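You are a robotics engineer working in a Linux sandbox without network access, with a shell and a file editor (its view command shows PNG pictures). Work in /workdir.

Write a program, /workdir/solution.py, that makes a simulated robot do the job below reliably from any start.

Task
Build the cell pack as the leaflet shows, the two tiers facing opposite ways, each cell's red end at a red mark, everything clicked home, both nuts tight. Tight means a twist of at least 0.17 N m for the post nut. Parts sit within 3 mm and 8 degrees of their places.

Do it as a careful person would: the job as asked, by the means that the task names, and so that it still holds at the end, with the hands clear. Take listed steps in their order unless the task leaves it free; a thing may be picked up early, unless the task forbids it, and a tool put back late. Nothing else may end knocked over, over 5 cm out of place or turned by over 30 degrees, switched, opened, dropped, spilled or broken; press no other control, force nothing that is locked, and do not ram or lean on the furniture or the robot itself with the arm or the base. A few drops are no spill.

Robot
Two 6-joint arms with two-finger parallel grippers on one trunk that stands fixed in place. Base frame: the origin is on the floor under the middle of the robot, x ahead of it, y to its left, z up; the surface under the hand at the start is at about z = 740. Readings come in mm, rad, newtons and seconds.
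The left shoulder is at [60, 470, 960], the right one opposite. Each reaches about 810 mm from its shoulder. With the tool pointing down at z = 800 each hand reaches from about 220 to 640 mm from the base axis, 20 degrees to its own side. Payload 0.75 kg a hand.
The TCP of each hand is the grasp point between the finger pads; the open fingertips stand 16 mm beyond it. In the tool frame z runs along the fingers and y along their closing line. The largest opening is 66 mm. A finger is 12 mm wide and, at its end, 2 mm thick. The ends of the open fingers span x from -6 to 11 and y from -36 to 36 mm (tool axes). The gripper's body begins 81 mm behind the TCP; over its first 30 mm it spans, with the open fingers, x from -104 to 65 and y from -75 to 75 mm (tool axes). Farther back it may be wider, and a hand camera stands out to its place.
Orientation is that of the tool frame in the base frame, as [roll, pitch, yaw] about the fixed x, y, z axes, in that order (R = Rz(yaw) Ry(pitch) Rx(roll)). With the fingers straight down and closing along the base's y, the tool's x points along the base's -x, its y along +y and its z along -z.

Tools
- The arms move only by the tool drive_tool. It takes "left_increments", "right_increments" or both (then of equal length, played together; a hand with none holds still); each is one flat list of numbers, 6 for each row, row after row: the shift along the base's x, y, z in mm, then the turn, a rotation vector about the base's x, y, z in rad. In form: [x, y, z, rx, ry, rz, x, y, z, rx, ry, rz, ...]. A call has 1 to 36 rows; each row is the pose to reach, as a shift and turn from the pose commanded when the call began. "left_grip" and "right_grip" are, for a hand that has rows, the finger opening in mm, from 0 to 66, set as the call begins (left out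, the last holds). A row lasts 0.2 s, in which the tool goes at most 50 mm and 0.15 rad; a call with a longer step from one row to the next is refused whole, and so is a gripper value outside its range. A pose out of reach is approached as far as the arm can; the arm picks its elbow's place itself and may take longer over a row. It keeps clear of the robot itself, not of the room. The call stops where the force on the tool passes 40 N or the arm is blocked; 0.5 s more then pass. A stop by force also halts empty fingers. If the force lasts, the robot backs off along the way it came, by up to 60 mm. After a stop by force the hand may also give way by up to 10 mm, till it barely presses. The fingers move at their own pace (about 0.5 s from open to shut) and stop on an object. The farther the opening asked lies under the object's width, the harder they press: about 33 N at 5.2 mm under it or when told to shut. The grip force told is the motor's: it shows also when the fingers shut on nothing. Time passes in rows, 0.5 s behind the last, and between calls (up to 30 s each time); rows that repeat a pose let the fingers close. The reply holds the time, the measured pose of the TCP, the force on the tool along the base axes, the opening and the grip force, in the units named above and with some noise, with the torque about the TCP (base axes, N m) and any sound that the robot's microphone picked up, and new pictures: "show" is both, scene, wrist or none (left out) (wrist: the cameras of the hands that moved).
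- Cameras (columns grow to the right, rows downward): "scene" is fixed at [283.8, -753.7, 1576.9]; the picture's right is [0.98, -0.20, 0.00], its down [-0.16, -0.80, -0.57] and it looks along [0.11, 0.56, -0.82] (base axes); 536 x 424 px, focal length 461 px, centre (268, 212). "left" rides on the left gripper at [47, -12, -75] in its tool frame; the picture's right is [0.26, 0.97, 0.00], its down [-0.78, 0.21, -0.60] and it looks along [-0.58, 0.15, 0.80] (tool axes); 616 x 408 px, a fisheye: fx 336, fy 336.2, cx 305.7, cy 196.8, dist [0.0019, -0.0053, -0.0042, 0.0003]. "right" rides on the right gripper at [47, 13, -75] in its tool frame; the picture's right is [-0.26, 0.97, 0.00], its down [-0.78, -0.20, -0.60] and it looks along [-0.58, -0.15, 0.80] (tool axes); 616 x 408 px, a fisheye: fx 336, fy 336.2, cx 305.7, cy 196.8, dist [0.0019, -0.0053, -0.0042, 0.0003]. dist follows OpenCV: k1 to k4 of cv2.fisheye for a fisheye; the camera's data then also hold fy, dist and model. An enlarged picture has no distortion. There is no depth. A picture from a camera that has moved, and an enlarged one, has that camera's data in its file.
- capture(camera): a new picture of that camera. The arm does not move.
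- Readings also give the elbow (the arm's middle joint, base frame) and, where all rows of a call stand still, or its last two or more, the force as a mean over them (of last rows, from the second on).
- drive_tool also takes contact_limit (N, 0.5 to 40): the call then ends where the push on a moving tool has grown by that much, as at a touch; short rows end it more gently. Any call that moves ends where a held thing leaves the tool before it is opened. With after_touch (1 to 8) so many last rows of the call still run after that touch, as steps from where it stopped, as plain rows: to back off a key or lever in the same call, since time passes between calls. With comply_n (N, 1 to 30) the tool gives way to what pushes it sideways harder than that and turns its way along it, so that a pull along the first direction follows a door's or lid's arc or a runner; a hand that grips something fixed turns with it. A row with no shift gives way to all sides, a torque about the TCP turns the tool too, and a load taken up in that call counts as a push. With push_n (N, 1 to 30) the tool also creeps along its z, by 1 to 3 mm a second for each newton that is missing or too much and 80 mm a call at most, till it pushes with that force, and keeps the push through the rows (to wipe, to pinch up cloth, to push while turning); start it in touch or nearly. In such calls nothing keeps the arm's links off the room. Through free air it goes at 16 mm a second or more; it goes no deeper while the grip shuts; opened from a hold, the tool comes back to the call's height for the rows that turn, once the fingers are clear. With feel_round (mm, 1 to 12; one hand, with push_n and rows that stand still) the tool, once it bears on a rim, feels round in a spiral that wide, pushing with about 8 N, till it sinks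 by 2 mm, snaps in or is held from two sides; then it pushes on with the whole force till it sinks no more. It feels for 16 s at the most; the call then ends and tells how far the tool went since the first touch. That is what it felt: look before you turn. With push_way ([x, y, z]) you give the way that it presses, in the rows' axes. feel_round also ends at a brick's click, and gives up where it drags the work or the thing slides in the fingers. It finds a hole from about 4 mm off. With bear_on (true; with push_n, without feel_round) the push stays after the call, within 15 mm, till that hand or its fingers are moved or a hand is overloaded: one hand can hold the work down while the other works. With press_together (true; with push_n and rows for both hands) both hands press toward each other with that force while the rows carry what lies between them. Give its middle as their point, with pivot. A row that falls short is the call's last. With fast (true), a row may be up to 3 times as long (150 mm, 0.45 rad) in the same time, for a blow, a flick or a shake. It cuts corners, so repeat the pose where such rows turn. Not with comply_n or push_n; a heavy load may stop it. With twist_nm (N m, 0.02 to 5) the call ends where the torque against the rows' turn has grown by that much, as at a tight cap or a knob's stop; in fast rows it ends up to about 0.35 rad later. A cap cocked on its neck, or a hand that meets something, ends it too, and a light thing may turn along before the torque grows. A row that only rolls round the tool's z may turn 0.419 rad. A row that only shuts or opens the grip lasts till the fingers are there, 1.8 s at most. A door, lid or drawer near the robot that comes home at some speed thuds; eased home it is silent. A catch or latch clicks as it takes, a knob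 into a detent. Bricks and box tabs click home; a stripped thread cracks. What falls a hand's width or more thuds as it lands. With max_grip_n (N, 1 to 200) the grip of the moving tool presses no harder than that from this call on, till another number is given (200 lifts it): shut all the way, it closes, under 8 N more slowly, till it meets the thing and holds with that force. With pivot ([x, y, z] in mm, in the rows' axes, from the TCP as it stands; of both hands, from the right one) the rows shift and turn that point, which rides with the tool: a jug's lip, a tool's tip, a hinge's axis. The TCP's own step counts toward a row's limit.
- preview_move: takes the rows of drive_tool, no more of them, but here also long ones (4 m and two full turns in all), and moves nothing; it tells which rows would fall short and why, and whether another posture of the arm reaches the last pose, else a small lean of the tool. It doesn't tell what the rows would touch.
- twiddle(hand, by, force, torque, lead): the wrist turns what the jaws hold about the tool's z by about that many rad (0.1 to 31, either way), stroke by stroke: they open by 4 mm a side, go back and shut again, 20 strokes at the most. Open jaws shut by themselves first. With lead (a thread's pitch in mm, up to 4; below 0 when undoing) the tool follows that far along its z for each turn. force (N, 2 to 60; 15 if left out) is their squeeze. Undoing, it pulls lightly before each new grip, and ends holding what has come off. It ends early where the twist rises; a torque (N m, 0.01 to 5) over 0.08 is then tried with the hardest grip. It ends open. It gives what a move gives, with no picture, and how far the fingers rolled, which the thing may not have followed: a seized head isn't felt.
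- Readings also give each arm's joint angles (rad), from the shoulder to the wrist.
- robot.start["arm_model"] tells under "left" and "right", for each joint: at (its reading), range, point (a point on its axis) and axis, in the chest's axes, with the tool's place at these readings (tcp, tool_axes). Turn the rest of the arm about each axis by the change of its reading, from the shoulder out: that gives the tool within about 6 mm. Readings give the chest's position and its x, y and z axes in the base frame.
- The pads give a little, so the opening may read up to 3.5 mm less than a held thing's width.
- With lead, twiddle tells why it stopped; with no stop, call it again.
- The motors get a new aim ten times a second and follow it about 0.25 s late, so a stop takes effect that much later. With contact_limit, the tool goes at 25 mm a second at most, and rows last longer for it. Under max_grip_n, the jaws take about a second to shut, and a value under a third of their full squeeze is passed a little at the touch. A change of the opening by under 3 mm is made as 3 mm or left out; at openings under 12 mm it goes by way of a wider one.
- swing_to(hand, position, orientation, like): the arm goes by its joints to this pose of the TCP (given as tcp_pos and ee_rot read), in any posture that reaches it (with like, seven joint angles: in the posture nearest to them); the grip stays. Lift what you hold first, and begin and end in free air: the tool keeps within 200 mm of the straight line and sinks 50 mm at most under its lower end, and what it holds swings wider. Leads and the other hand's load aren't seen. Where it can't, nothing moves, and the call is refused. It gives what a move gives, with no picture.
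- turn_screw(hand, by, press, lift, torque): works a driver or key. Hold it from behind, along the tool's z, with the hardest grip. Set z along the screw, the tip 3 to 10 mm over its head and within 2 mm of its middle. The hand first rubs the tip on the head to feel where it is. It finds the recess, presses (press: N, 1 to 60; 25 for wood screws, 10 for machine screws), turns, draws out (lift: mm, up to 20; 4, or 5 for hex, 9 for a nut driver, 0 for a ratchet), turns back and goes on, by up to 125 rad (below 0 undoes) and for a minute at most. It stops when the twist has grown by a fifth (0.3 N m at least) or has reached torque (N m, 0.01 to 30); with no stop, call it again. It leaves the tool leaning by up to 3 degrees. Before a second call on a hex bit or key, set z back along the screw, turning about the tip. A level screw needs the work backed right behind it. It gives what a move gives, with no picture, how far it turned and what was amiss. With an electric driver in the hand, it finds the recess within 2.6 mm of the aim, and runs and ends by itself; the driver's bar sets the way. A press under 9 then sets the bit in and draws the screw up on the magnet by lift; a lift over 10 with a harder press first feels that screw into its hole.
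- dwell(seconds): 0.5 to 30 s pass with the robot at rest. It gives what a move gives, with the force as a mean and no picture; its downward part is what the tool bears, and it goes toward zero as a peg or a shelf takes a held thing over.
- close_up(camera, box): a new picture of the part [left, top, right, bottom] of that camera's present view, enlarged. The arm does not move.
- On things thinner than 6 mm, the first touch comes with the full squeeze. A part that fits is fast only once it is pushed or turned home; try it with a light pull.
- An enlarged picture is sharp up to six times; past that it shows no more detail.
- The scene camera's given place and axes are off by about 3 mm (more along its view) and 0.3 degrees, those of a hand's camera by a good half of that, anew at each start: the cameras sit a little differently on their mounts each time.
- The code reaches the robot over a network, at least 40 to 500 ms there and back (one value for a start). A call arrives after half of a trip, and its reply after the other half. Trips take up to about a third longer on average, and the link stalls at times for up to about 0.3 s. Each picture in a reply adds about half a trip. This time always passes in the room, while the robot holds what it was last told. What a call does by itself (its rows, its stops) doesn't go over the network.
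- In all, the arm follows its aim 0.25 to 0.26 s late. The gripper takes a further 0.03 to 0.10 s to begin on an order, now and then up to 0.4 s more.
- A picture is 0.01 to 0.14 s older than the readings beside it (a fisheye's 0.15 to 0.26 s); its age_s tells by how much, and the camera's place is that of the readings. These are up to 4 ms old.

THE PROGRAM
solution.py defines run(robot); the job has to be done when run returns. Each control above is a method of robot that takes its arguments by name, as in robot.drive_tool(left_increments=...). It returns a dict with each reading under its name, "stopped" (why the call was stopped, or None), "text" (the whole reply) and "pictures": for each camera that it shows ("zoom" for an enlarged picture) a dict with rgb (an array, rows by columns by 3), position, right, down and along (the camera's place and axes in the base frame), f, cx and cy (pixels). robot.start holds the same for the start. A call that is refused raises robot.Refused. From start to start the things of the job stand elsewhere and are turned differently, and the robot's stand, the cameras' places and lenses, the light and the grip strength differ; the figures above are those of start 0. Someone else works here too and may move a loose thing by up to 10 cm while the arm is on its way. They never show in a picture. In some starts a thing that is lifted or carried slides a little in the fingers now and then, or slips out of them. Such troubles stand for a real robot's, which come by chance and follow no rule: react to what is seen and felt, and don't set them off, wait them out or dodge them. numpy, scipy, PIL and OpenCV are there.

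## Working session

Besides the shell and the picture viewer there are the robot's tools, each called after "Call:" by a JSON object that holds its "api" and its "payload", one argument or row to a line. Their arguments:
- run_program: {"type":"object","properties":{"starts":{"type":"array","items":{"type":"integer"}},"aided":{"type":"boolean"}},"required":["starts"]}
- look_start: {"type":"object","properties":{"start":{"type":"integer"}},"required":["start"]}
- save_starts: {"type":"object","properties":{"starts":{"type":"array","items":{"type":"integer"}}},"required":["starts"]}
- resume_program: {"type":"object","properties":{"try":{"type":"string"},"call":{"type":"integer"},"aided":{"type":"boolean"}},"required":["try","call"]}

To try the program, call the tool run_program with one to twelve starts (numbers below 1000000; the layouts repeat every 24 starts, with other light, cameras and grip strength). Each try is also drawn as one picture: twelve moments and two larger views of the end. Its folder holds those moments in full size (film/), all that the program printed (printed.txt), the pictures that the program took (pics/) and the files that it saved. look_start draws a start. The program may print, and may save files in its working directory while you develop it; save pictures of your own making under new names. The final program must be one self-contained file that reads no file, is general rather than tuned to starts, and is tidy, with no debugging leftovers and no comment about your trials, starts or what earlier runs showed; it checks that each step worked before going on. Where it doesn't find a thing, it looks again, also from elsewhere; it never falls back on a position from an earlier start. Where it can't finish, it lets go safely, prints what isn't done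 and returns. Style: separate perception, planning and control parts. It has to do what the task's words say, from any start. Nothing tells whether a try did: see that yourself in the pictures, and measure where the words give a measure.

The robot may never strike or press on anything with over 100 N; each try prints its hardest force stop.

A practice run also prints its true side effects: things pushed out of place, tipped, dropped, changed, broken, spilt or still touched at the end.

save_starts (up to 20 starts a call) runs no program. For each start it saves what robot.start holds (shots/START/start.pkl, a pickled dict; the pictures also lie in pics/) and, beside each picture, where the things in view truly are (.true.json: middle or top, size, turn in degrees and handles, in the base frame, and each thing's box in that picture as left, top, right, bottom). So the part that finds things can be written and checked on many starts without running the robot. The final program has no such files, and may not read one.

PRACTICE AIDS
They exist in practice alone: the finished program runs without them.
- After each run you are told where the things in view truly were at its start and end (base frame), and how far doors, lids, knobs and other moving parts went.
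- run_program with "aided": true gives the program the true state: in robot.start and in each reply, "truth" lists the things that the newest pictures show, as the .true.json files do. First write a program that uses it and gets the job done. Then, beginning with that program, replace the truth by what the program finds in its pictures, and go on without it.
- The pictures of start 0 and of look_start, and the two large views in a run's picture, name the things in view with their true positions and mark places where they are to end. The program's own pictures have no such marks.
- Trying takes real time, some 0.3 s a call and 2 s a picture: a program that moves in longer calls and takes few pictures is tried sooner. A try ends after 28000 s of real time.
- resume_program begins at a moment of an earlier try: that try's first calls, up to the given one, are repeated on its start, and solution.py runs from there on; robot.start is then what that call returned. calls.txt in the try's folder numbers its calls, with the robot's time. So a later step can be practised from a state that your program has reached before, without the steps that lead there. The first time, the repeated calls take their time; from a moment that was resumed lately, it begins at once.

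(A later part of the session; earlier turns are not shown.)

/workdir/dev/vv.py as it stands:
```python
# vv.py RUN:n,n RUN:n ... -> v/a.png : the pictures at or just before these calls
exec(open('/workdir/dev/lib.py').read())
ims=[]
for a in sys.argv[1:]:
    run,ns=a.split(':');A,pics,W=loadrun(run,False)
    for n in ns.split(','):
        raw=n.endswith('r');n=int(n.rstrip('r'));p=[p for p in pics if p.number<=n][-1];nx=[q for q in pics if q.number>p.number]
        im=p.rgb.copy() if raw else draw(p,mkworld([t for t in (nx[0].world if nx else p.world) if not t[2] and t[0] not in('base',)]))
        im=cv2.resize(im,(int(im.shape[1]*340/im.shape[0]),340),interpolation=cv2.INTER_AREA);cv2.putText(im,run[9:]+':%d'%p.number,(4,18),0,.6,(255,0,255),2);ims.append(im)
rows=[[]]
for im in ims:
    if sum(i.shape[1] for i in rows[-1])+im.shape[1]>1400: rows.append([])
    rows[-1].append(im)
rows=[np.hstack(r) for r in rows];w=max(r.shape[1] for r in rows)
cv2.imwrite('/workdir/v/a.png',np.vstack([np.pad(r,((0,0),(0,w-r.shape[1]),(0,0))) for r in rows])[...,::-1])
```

```bash
cd /workdir; awk '/checkpoint looked/,0' runs/058_start127/log.txt | grep -v "pack True\|align\|unsteady" | cut -c1-170 | head -90
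```

```text
  259 c123 == checkpoint looked
  259 c123 fuse(560 -371 760 y-0 e0) base(561 -101 759 y-0 e0) uppe(562 170 751 y180 e0) mat(517 -101 745 y-0 e0) cell(405 188 759 y0 e61) cell(420 226 759 y-180 e45) cel
  259 c123 approach l cell(437 131 760 y157 e50) cost 0.87 tilts 4 8 w 18.30 30.30 to [474.   192.   759.19]
  275 c130   measure cell 0.99 263 [-0.39  0.03  1.72  0.25  1.51  0.09]
  275 c130   seen [-0.53 -0.46  1.67  4.01  0.15  1.89] ok
  280 c133   grasp miss [-0.69  0.64 -0.99  0.05  0.33  0.  ] gap 17.00 32.80
  288 c139   held 0.95 205 [ 0.26  0.02 -0.41  0.13  0.07 -0.88]
  292 c141   sink 10.55 [-0.94  1.21 -4.77] F [-8.4, 5.7, 9.6]
  293 c142   let go cell 16.80
  294 c143   released cell(472 186 759 y90 e96) in pack [-88.88 294.28   9.38   0.85   0.05  89.89] gap 29.90
  297 c145 approach r nut(444 -120 762 y0 e24) cost 0.96 tilts 1 0 w 22.50 34.50 to [ 330. -120.  740.]
  310 c151   measure nut 0.54 143 [ 0.   -0.49  1.12 -0.54  0.06  6.89]
  310 c151   seen [ 0.56 -0.74  1.13 -0.6   0.18  6.88] ok
  316 c154   grasp miss [ 0.57 -0.62 -0.31 -0.23  0.13  0.19] gap 21.90 33.00
  326 c160   held 0.57 126 [-0.89 -0.26  0.69  1.01 -1.76  0.19]
  330 c162   sink 10.81 [-1.28 -1.48 -4.73] F [-5.8, -7.4, 11.9]
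  331 c163   let go nut 21.90
  332 c164   released nut(329 -121 753 y0 e25) in pack [-232.23  -21.16   -9.72   -0.47    0.39    0.35] gap 35.00
  334 c166 approach r cove(469 -38 764 y-111 e0) cost 3.69 tilts 40 52 w 40.20 52.20 to [ 474.  -243.9  790. ]
  342 c170   measure cover 0.93 174 [ -0.31  -1.07   2.47  -5.14 -14.77  -0.04]
  342 c170   seen [ -0.31  -1.07   2.47  -5.14 -14.77  -0.04] ok
  349 c173   grasp miss [ 1.14  1.72  0.33  0.07 -0.28  0.3 ] gap 39.60 12.30
  351 c174 STOPPED drive_tool stopped in row 4 (right hand): the held thing left the tool; the commanded pose is now the measured one
  351 c174   let go cover 20.90
  351 c174 FAILED the cover slipped out of the fingers
  352 c175 STOPPED swing_to stopped (right hand): the held thing left the tool; the commanded pose is now the measured one
  352 c175   text ['stopped (right hand): the held thing left the tool; the commanded pose is now the measured one']
  361 c182 !! look_for cove(468 -37 781 y70 e0)
  380 c191   covers ['0.63(467 -41 760)', '0.36(461 -38 770)', '0.28(468 -20 790)', '0.20(482 -190 790)']
  394 c196   measure cover 0.75 180 [ 0.32  0.08  2.27 -1.46 -0.62  0.9 ]
  394 c196   open side 0.07
  402 c200   measure cover 0.91 168 [-0.87  0.02 -0.93 -0.4  -1.   -1.21]
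  402 c200   open side -0.01
  412 c205   measure cover 0.91 219 [ 0.19 -0.15 -0.5   1.17  2.09  0.64]
  412 c205   open side 0.00
  421 c210   measure cover 0.88 152 [ 0.39 -0.29 -0.35  0.48 -3.53  0.35]
  421 c210   open side -0.01
  428 c214   measure cover 0.79 191 [ 0.13  0.25  0.57  0.66  1.66 -0.46]
  428 c214   open side 0.07
  439 c219   measure cover 0.96 190 [-0.76  0.43  0.1  -0.76  1.6   0.07]
  439 c219   open side 0.03
  439 c219 approach r cove(466 -41 761 y-110 e0) cost 3.64 tilts 45 45 w 40.20 52.20 to [ 318.  -188.1  780. ]
  449 c223   measure cover 0.95 186 [ 0.39 -0.74 -0.72  0.92 -0.52  0.12]
  449 c223   seen [ 0.39 -0.74 -0.72  0.92 -0.52  0.12] ok
  455 c226   grasp miss [ 1.28 -0.18 -0.86 -0.16 -0.   -0.12] gap 39.80 11.60
  466 c233   held 0.90 108 [-1.07  0.5  -0.06 -0.27 -0.01 -0.32]
  471 c235   sink 11.18 [-3.46 -1.5  -5.16] F [-9.0, -7.3, 10.5]
  472 c236   let go cover 39.80
  473 c237   released cove(313 -170 780 y13 e0) in pack [-248.28  -90.14   30.86   -1.93 -126.58 -125.78] gap 52.00
  475 c239 approach l uppe(562 170 751 y180 e0) cost 0.88 tilts 0 0 w 11.00 23.00 to [558.02 432.   740.  ]
  489 c244 !! clarify uppe(562 170 751 y180 e0)
  489 c244 !! look_for uppe(562 170 751 y180 e0)
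  489 c244 !! relocate uppe(562 170 751 y180 e0)
  496 c247   seen [ 55.37 -30.75   0.38  -0.21   0.48  -4.05] REPLAN
  496 c247 approach l uppe(617 139 752 y176 e0) cost 2.04 tilts 15 15 w 11.00 23.00 to [582.02 444.   740.  ]
  503 c250   seen [-0.02  0.19 -0.65  0.32 -0.4   0.06] ok
  508 c253   grasp miss [-0.35 -0.36 -0.98 -0.04  0.12 -0.14] gap 10.10 33.10
  516 c258   held 0.97 433 [ 1.93  0.08  3.52 -0.22  4.42 -0.21]
  520 c260   sink 9.47 [-1.12 -0.2  -3.22] F [2.0, 2.5, 10.9]
  521 c261   let go upper holder 10.10
  522 c262   released uppe(581 444 742 y180 e0) in pack [ 18.17 544.68  -8.99   0.73  -0.39 179.86] gap 23.20
  525 c264 approach r base(561 -101 758 y-0 e0) cost 1.08 tilts 30 30 w 9.80 21.80 to [500.   0. 750.]
  538 c269   seen [-0.27  0.23  0.15 -0.02  0.04 -0.  ] ok
  546 c272   grasp miss [-0.33 -0.25 -0.39  0.05 -0.01  0.28] gap 9.90 33.00
  556 c276   let go base 9.90
  558 c277   released base(499 0 759 y-0 e0) in pack [0. 0. 0. 0. 0. 0.] gap 21.90
  561 c280 == checkpoint near
  561 c280 approach l cell(448 298 759 y-80 e42) cost 2.57 tilts 16 16 w 18.30 30.30 to lower cell 6
  576 c286   measure cell 0.98 258 [-0.05  0.07  0.34  0.19  0.91 -0.04]
  576 c286   seen [ 0.05  0.47  0.12  0.6   5.23 -0.33] ok
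  582 c289   grasp miss [-0.18 -0.31 -0.65 -0.18  0.03 -0.09] gap 16.80 32.80
  599 c296   held 0.96 182 [ 0.06  0.03 -0.2   0.11  0.47 -0.44]
  607 c302   sink 16.91 [ -1.66   1.41 -10.98] F [1.0, -1.3, 7.5]
  610 c304   press 3 [-0.48  0.68 -0.55] from [ 0.37 -0.55  3.93] tilt15 [ 2. -4.  7.]
  612 c305   enter lower cell 6 [0. 0.] [12.73 12.9 ] aside 0.3 
  612 c305   let go cell 16.80
  613 c306   released cell(494 74 782 y-0 e93) in pack [-0.15 73.26 32.06 -0.05 -0.16  0.01] gap 21.90
  631 c316   sink 8.22 [-2.24  1.33 -9.05] F [-4.9, 5.5, 2.3]
  640 c322 STOPPED drive_tool stopped in row 3 (left hand): the force on the tool passed its limit at 40 N (the readings are from after the 
  642 c323   press 31 [ 0.23 -1.66 11.51] from [-1.62  0.3   9.66] tilt22 [-3.  2.  1.]
  648 c330   seated cell 0.35 66 [ 0.02  0.28  0.6  -0.04  0.09  0.13]
  655 c335   seated cell 0.17 34 [ 0.04 -0.02 10.74  0.   -0.19 -0.05]
  663 c340   seated cell 0.16 34 [ 0.01 -0.03 10.01  0.    0.01 -0.  ]
  663 c340 FAILED the cell does not sit in its place
  673 c347 approach l cell(489 74 779 y-2 e93) cost 3.14 tilts 25 25 w 18.30 30.30 to lower cell 6
  682 c352   measure cell 0.95 224 [  4.66   0.3    0.33   0.35 -19.75   1.35]
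  682 c352   seen [  4.66   0.3    0.33   0.35 -19.75   1.35] REPLAN
  682 c352 approach r cell(494 74 777 y-0 e93) cost 7.12 tilts 47 38 w 18.30 30.30 to lower cell 6
  699 c359   measure cell 0.96 225 [-0.06 -0.09 -0.64  1.98  0.42  1.09]
  699 c359   seen [-0.4   0.32 -0.94  6.2   0.07  2.16] ok
```

```bash
cd /workdir; awk '/checkpoint looked/,0' runs/058_start127/log.txt | grep -v "align\|unsteady" | cut -c1-170 | tail -n 32; python3 dev/vv.py 058_start127:296r,330r,335r,352,359,400r,407r
```

```text
  642 c323   press 31 [ 0.23 -1.66 11.51] from [-1.62  0.3   9.66] tilt22 [-3.  2.  1.]
  648 c329   pack True [ 0.44 -1.23  0.91 -0.17 -0.12 -0.1 ] [494.85  -0.83 751.13]
  648 c330   seated cell 0.35 66 [ 0.02  0.28  0.6  -0.04  0.09  0.13]
  655 c334   pack True [-0.82  0.6  -0.4   0.1  -0.01 -0.11] [494.02  -0.23 750.72]
  655 c335   seated cell 0.17 34 [ 0.04 -0.02 10.74  0.   -0.19 -0.05]
  663 c339   pack True [ 0.23  0.37 -0.37  0.01  0.06  0.17] [494.25   0.15 750.35]
  663 c340   seated cell 0.16 34 [ 0.01 -0.03 10.01  0.    0.01 -0.  ]
  663 c340 FAILED the cell does not sit in its place
  673 c347   pack True [ 0.    0.31 -0.4   0.08  0.02  0.11] [494.25   0.46 749.95]
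  673 c347 approach l cell(489 74 779 y-2 e93) cost 3.14 tilts 25 25 w 18.30 30.30 to lower cell 6
  682 c352   measure cell 0.95 224 [  4.66   0.3    0.33   0.35 -19.75   1.35]
  682 c352   seen [  4.66   0.3    0.33   0.35 -19.75   1.35] REPLAN
  682 c352 approach r cell(494 74 777 y-0 e93) cost 7.12 tilts 47 38 w 18.30 30.30 to lower cell 6
  699 c359   measure cell 0.96 225 [-0.06 -0.09 -0.64  1.98  0.42  1.09]
  699 c359   seen [-0.4   0.32 -0.94  6.2   0.07  2.16] ok
  704 c362   grasp miss [ 0.17  1.2   1.26 -0.02 -0.15  0.44] gap 17.00 32.90
  712 c369   held 0.97 192 [-1.17  0.1   0.51  0.34 -0.73 -0.78]
  714 c370   pack True [-0.26 -0.36  0.07 -0.11  0.01 -0.21] [493.99   0.1  750.02]
  717 c372   sink 14.45 [ -2.21  -2.87 -15.52] F [-8.2, -10.9, 2.8]
  718 c373   enter lower cell 6 [0. 0.] [11.19 11.22] aside 0.4 
  718 c373   let go cell 16.80
  720 c374   released cell(489 74 780 y-2 e91) in pack [-0.06 73.82 30.45 -0.07 -0.03 -0.13] gap 22.10
  722 c376 FAILED the fingertips cannot get at the cell
  735 c384   pack True [-0.02  0.03 -0.49  0.18 -0.11  0.15] [493.98   0.13 749.53]
  735 c384 FAILED the fingertips cannot get at the cell
  742 c390   pack True [ 0.09  0.21  0.38  0.01 -0.03  0.02] [494.06   0.34 749.91]
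  742 c390 FAILED the fingertips cannot get at the cell
  749 c396   pack True [-0.08  0.02 -0.36  0.03  0.06 -0.08] [493.98   0.36 749.54]
  749 c396 FAILED the fingertips cannot get at the cell
  756 c402   pack True [-0.01  0.05  0.08 -0.07 -0.02  0.05] [493.97   0.41 749.63]
  756 c402 FAILED the fingertips cannot get at the cell
  766 c407 FAILED lower cell 6
```

View /workdir/v/a.png

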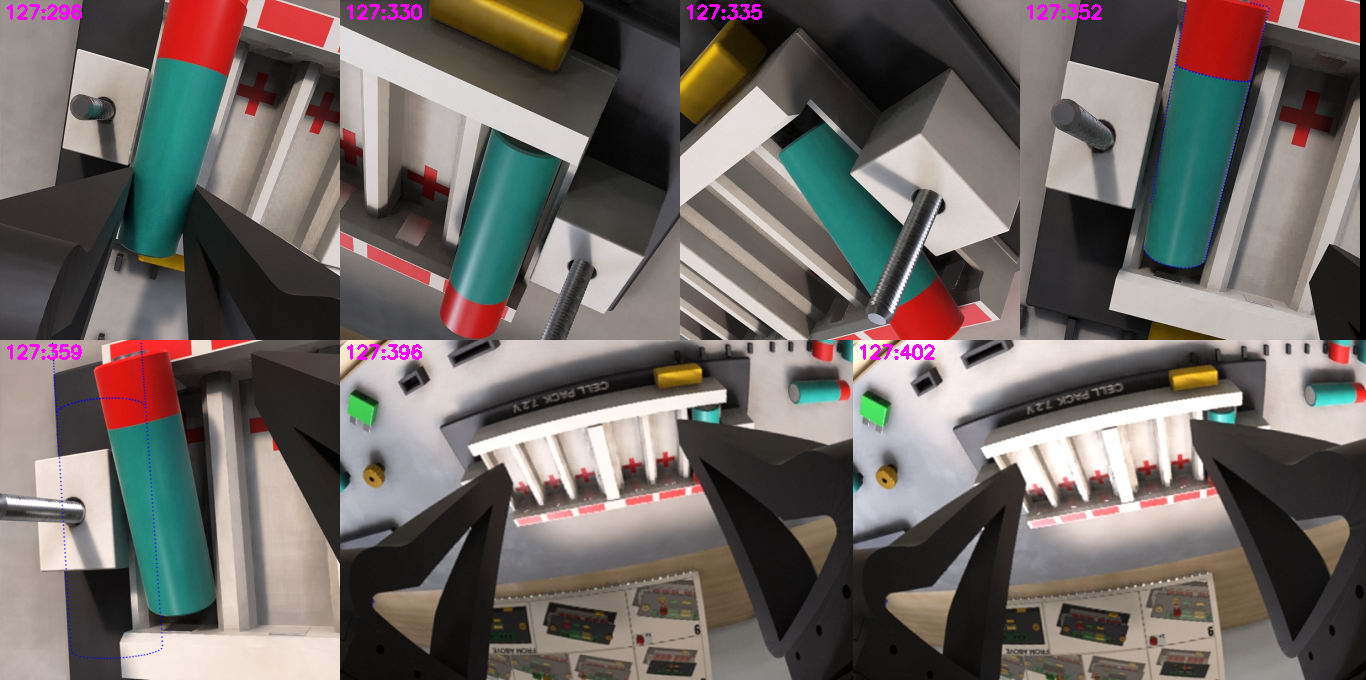

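```bash
cd /workdir; wc -l src/*.py; cat src/j_job.py
```

```text
   152 src/a_geometry.py
   216 src/b_parts.py
   306 src/c_vision.py
   197 src/d_arm.py
   141 src/e_world.py
   353 src/f_find.py
   324 src/g_plan.py
   260 src/h_control.py
   612 src/i_skills.py
   190 src/j_job.py
  2751 total


# =====================================================================================
# The job
# =====================================================================================

FRONT_STRIP, WHOLE_DEPTH = 220, 380


class Job:
    """Builds the pack step by step, in the leaflet's order."""

    def __init__(self, robot):
        self.worker = Worker(robot)
        self.world, self.arms = self.worker.world, self.worker.arms

    def take(self, choose):
        """Get hold of the part and by the plan that `choose` gives, choosing anew if a close look spoils the plan. Returns the hand."""
        for _ in range(5):
            thing, plan = choose()
            if (plan is None or thing.eluded) and thing.kind not in LARGE and self.worker.shove(thing):
                continue
            if plan is None:
                self.worker.clarify(thing)
                continue
            if plan.seat and thing.kind in LARGE:
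                self.worker.rehearse(plan)
            tool = self.worker.approach(thing, plan)
            if tool is not None:
                hand = self.worker.hands[plan.arm.side]
                self.worker.grasp(hand, thing, plan, tool)
                return hand
        raise Failed(f'no hand can get at the {thing.kind.name}')

    @staticmethod
    def persist(step, mend, tries):
        """Do a step, and after a trouble `mend` things and do it again. Returns whether it got done."""
        for attempt in range(tries):
            try:
                if attempt:
                    mend()
                step()
                return True
            except (Failed, np.linalg.LinAlgError) as trouble:
                print(f'Trouble: {trouble}.')
        return False

    def free_hands(self):
        """Raise the hand that is at work and empty it: what it still holds goes to a free place."""
        for hand in self.worker.hands.values():
            if hand in self.worker.parked:
                continue
            hand.anchor()
            if hand.held and hand.held.kind is not BASE:
                self.worker.lift(hand, HOVER)
                self.worker.put_away(hand)
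                continue
            if hand.held:
                hand.let_go()
            if hand.gap > hand.opening + 3:
                hand.grip(min(hand.gap + 12, WIDEST))
            self.worker.lift(hand, HOVER)

    def recover(self):
        """After a trouble: empty the hands, and find the pack and whatever has fallen."""
        self.free_hands()
        if self.world.the(MAT):
            self.worker.review_pack()
        for hand in self.worker.hands.values():
            while hand.lost:
                self.worker.look_for(hand.lost.pop())
                self.world.seat_fallen()

    def search(self, depth, wanted=None):
        """Look over the table for the loose parts, the clear cover too if that is missing."""
        pictures = self.worker.survey(depth, wanted)
        if pictures and not self.world.the(COVER):
            self.worker.find_cover(pictures, apply(self.world.the(MAT).place, (TABLE_SPAN[0][0] + depth / 2, 0, 0)), (depth / 2, 520))

    def look_around(self):
        self.world.things = []
        self.worker.calibrate()
        self.search(FRONT_STRIP)
        if not self.world.complete():
            self.search(WHOLE_DEPTH)
        self.world.unseen = []

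    def move_aside(self, thing, reserved):
        def choose():
            if thing not in self.world.things:
                raise Failed(f'the {thing.kind.name} is not where it was')
            picks = pick_stances(self.arms, self.world.relief([thing]), thing)
            rests = thing.kind.rests[:1] if thing.kind is NUT else thing.kind.rests
            return thing, plan_removal(picks, self.world.relief([thing], reserved), thing, rests, thing.middle)

        hand = self.take(choose)
        self.worker.lift(hand, 20)
        self.worker.set_down(hand)

    def draw_base_near(self):
        """Slide the base to where the hands can work on it from above."""
        base = self.world.the(BASE)
        for _ in range(10):
            goal, in_way = plan_workplace(self.arms, self.world)
            if goal is None:
                raise Failed('there is no room to work on the base')
            if in_way:
                self.move_aside(min(in_way, key=lambda thing: thing.kind is HOLDER), [([swept_by_base(base.place, goal, 20)], np.eye(4))])
            elif np.linalg.norm(goal[:2, 3] - base.place[:2, 3]) < 10:
                return
            else:
                relief = self.world.relief([base])
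                plan = cheapest(Transfer(pick, Stances(pick.arm, relief, BASE, goal, Stances.PUTTING, 1.0))
                                for pick in pick_stances(self.arms, relief, base))
                if plan is None:
                    raise Failed('no hand can get at the base')
                hand, tool = self.worker.hands[plan.arm.side], self.worker.approach(base, plan)
                if tool is not None and not plan_workplace(self.arms, self.world)[1]:
                    self.worker.grasp(hand, base, plan, tool)
                    self.worker.slide(hand, goal)
        raise Failed('the base does not get to its workplace')

    def find_loose(self, kind):
        """The loose parts of a kind; if none is known, the whole table is looked over for one."""
        if not self.world.loose(kind):
            self.search(WHOLE_DEPTH, kind)
        if not self.world.loose(kind):
            raise Failed(f'no {kind.name} is to be seen')
        return self.world.loose(kind)

    def choose_part(self, seat):
        """A loose part for a seat, and its transfer: into the seat if one can be had, or else to a stopover."""
        things, options = self.find_loose(seat.kind), []
        things = [thing for thing in things if self.world.on_pack(thing)] or things
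        puts = seat_stances(self.arms, self.world.relief(things), seat, self.world.the(BASE).place)
        for thing in sorted(things, key=lambda thing: (thing.failures, -thing.middle[1] * np.sign(seat.home[1, 3]))):
            picks = pick_stances(self.arms, self.world.relief([thing]), thing)
            plan = cheapest(Transfer(pick, put) for pick, put in zip(picks, puts))
            options.append((plan.cost + thing.failures if plan else np.inf, thing, picks, plan))
            if options[-1][0] < GOOD_ENOUGH:
                break
        _, thing, _, plan = min(options, key=lambda option: option[0])
        if plan:
            plan.seat = seat
            return thing, plan
        for _, thing, picks, _ in options:
            relief = self.world.relief([thing])
            plan = plan_stopover(picks, puts, relief, seat.kind, True) or plan_stopover(picks, puts, relief, seat.kind, False)
            if plan:
                break
        return thing, plan

    def fetch(self, seat):
        """Take up a part so that it can go into its seat. Returns the hand."""
        for _ in range(6):
            hand = self.take(lambda: self.choose_part(seat))
            self.worker.lift(hand, 20)
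            if hand.plan.seat:
                return hand
            self.worker.set_down(hand)
        raise Failed(f'the {seat.name} cannot be brought to its place')

    def fill(self, seat):
        if not self.world.seated_in(seat):
            self.worker.insert(self.fetch(seat))
        thing = self.world.seated_in(seat)
        hand = self.worker.working_hand(thing.middle)
        self.worker.engage(hand)
        self.worker.secure(hand, thing)
        if self.world.used_up(seat.kind):
            for phantom in self.world.loose(seat.kind):
                self.world.things.remove(phantom)

    def withdraw(self):
        self.free_hands()
        for hand in self.worker.hands.values():
            self.worker.park(hand)

    def run(self):
        to_do = list(LEAFLET)
        if self.persist(self.look_around, self.recover, 3) and self.persist(self.draw_base_near, self.recover, 6):
            while to_do and self.persist(lambda: self.fill(to_do[0]), self.recover, 6):
                to_do.pop(0)
        print('Not done: ' + ', '.join(seat.name for seat in to_do) if to_do else 'The pack is built.')
        if not self.persist(self.withdraw, self.free_hands, 4):
            print('Not done: taking the hands away')


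def run(robot):
    Job(robot).run()
```

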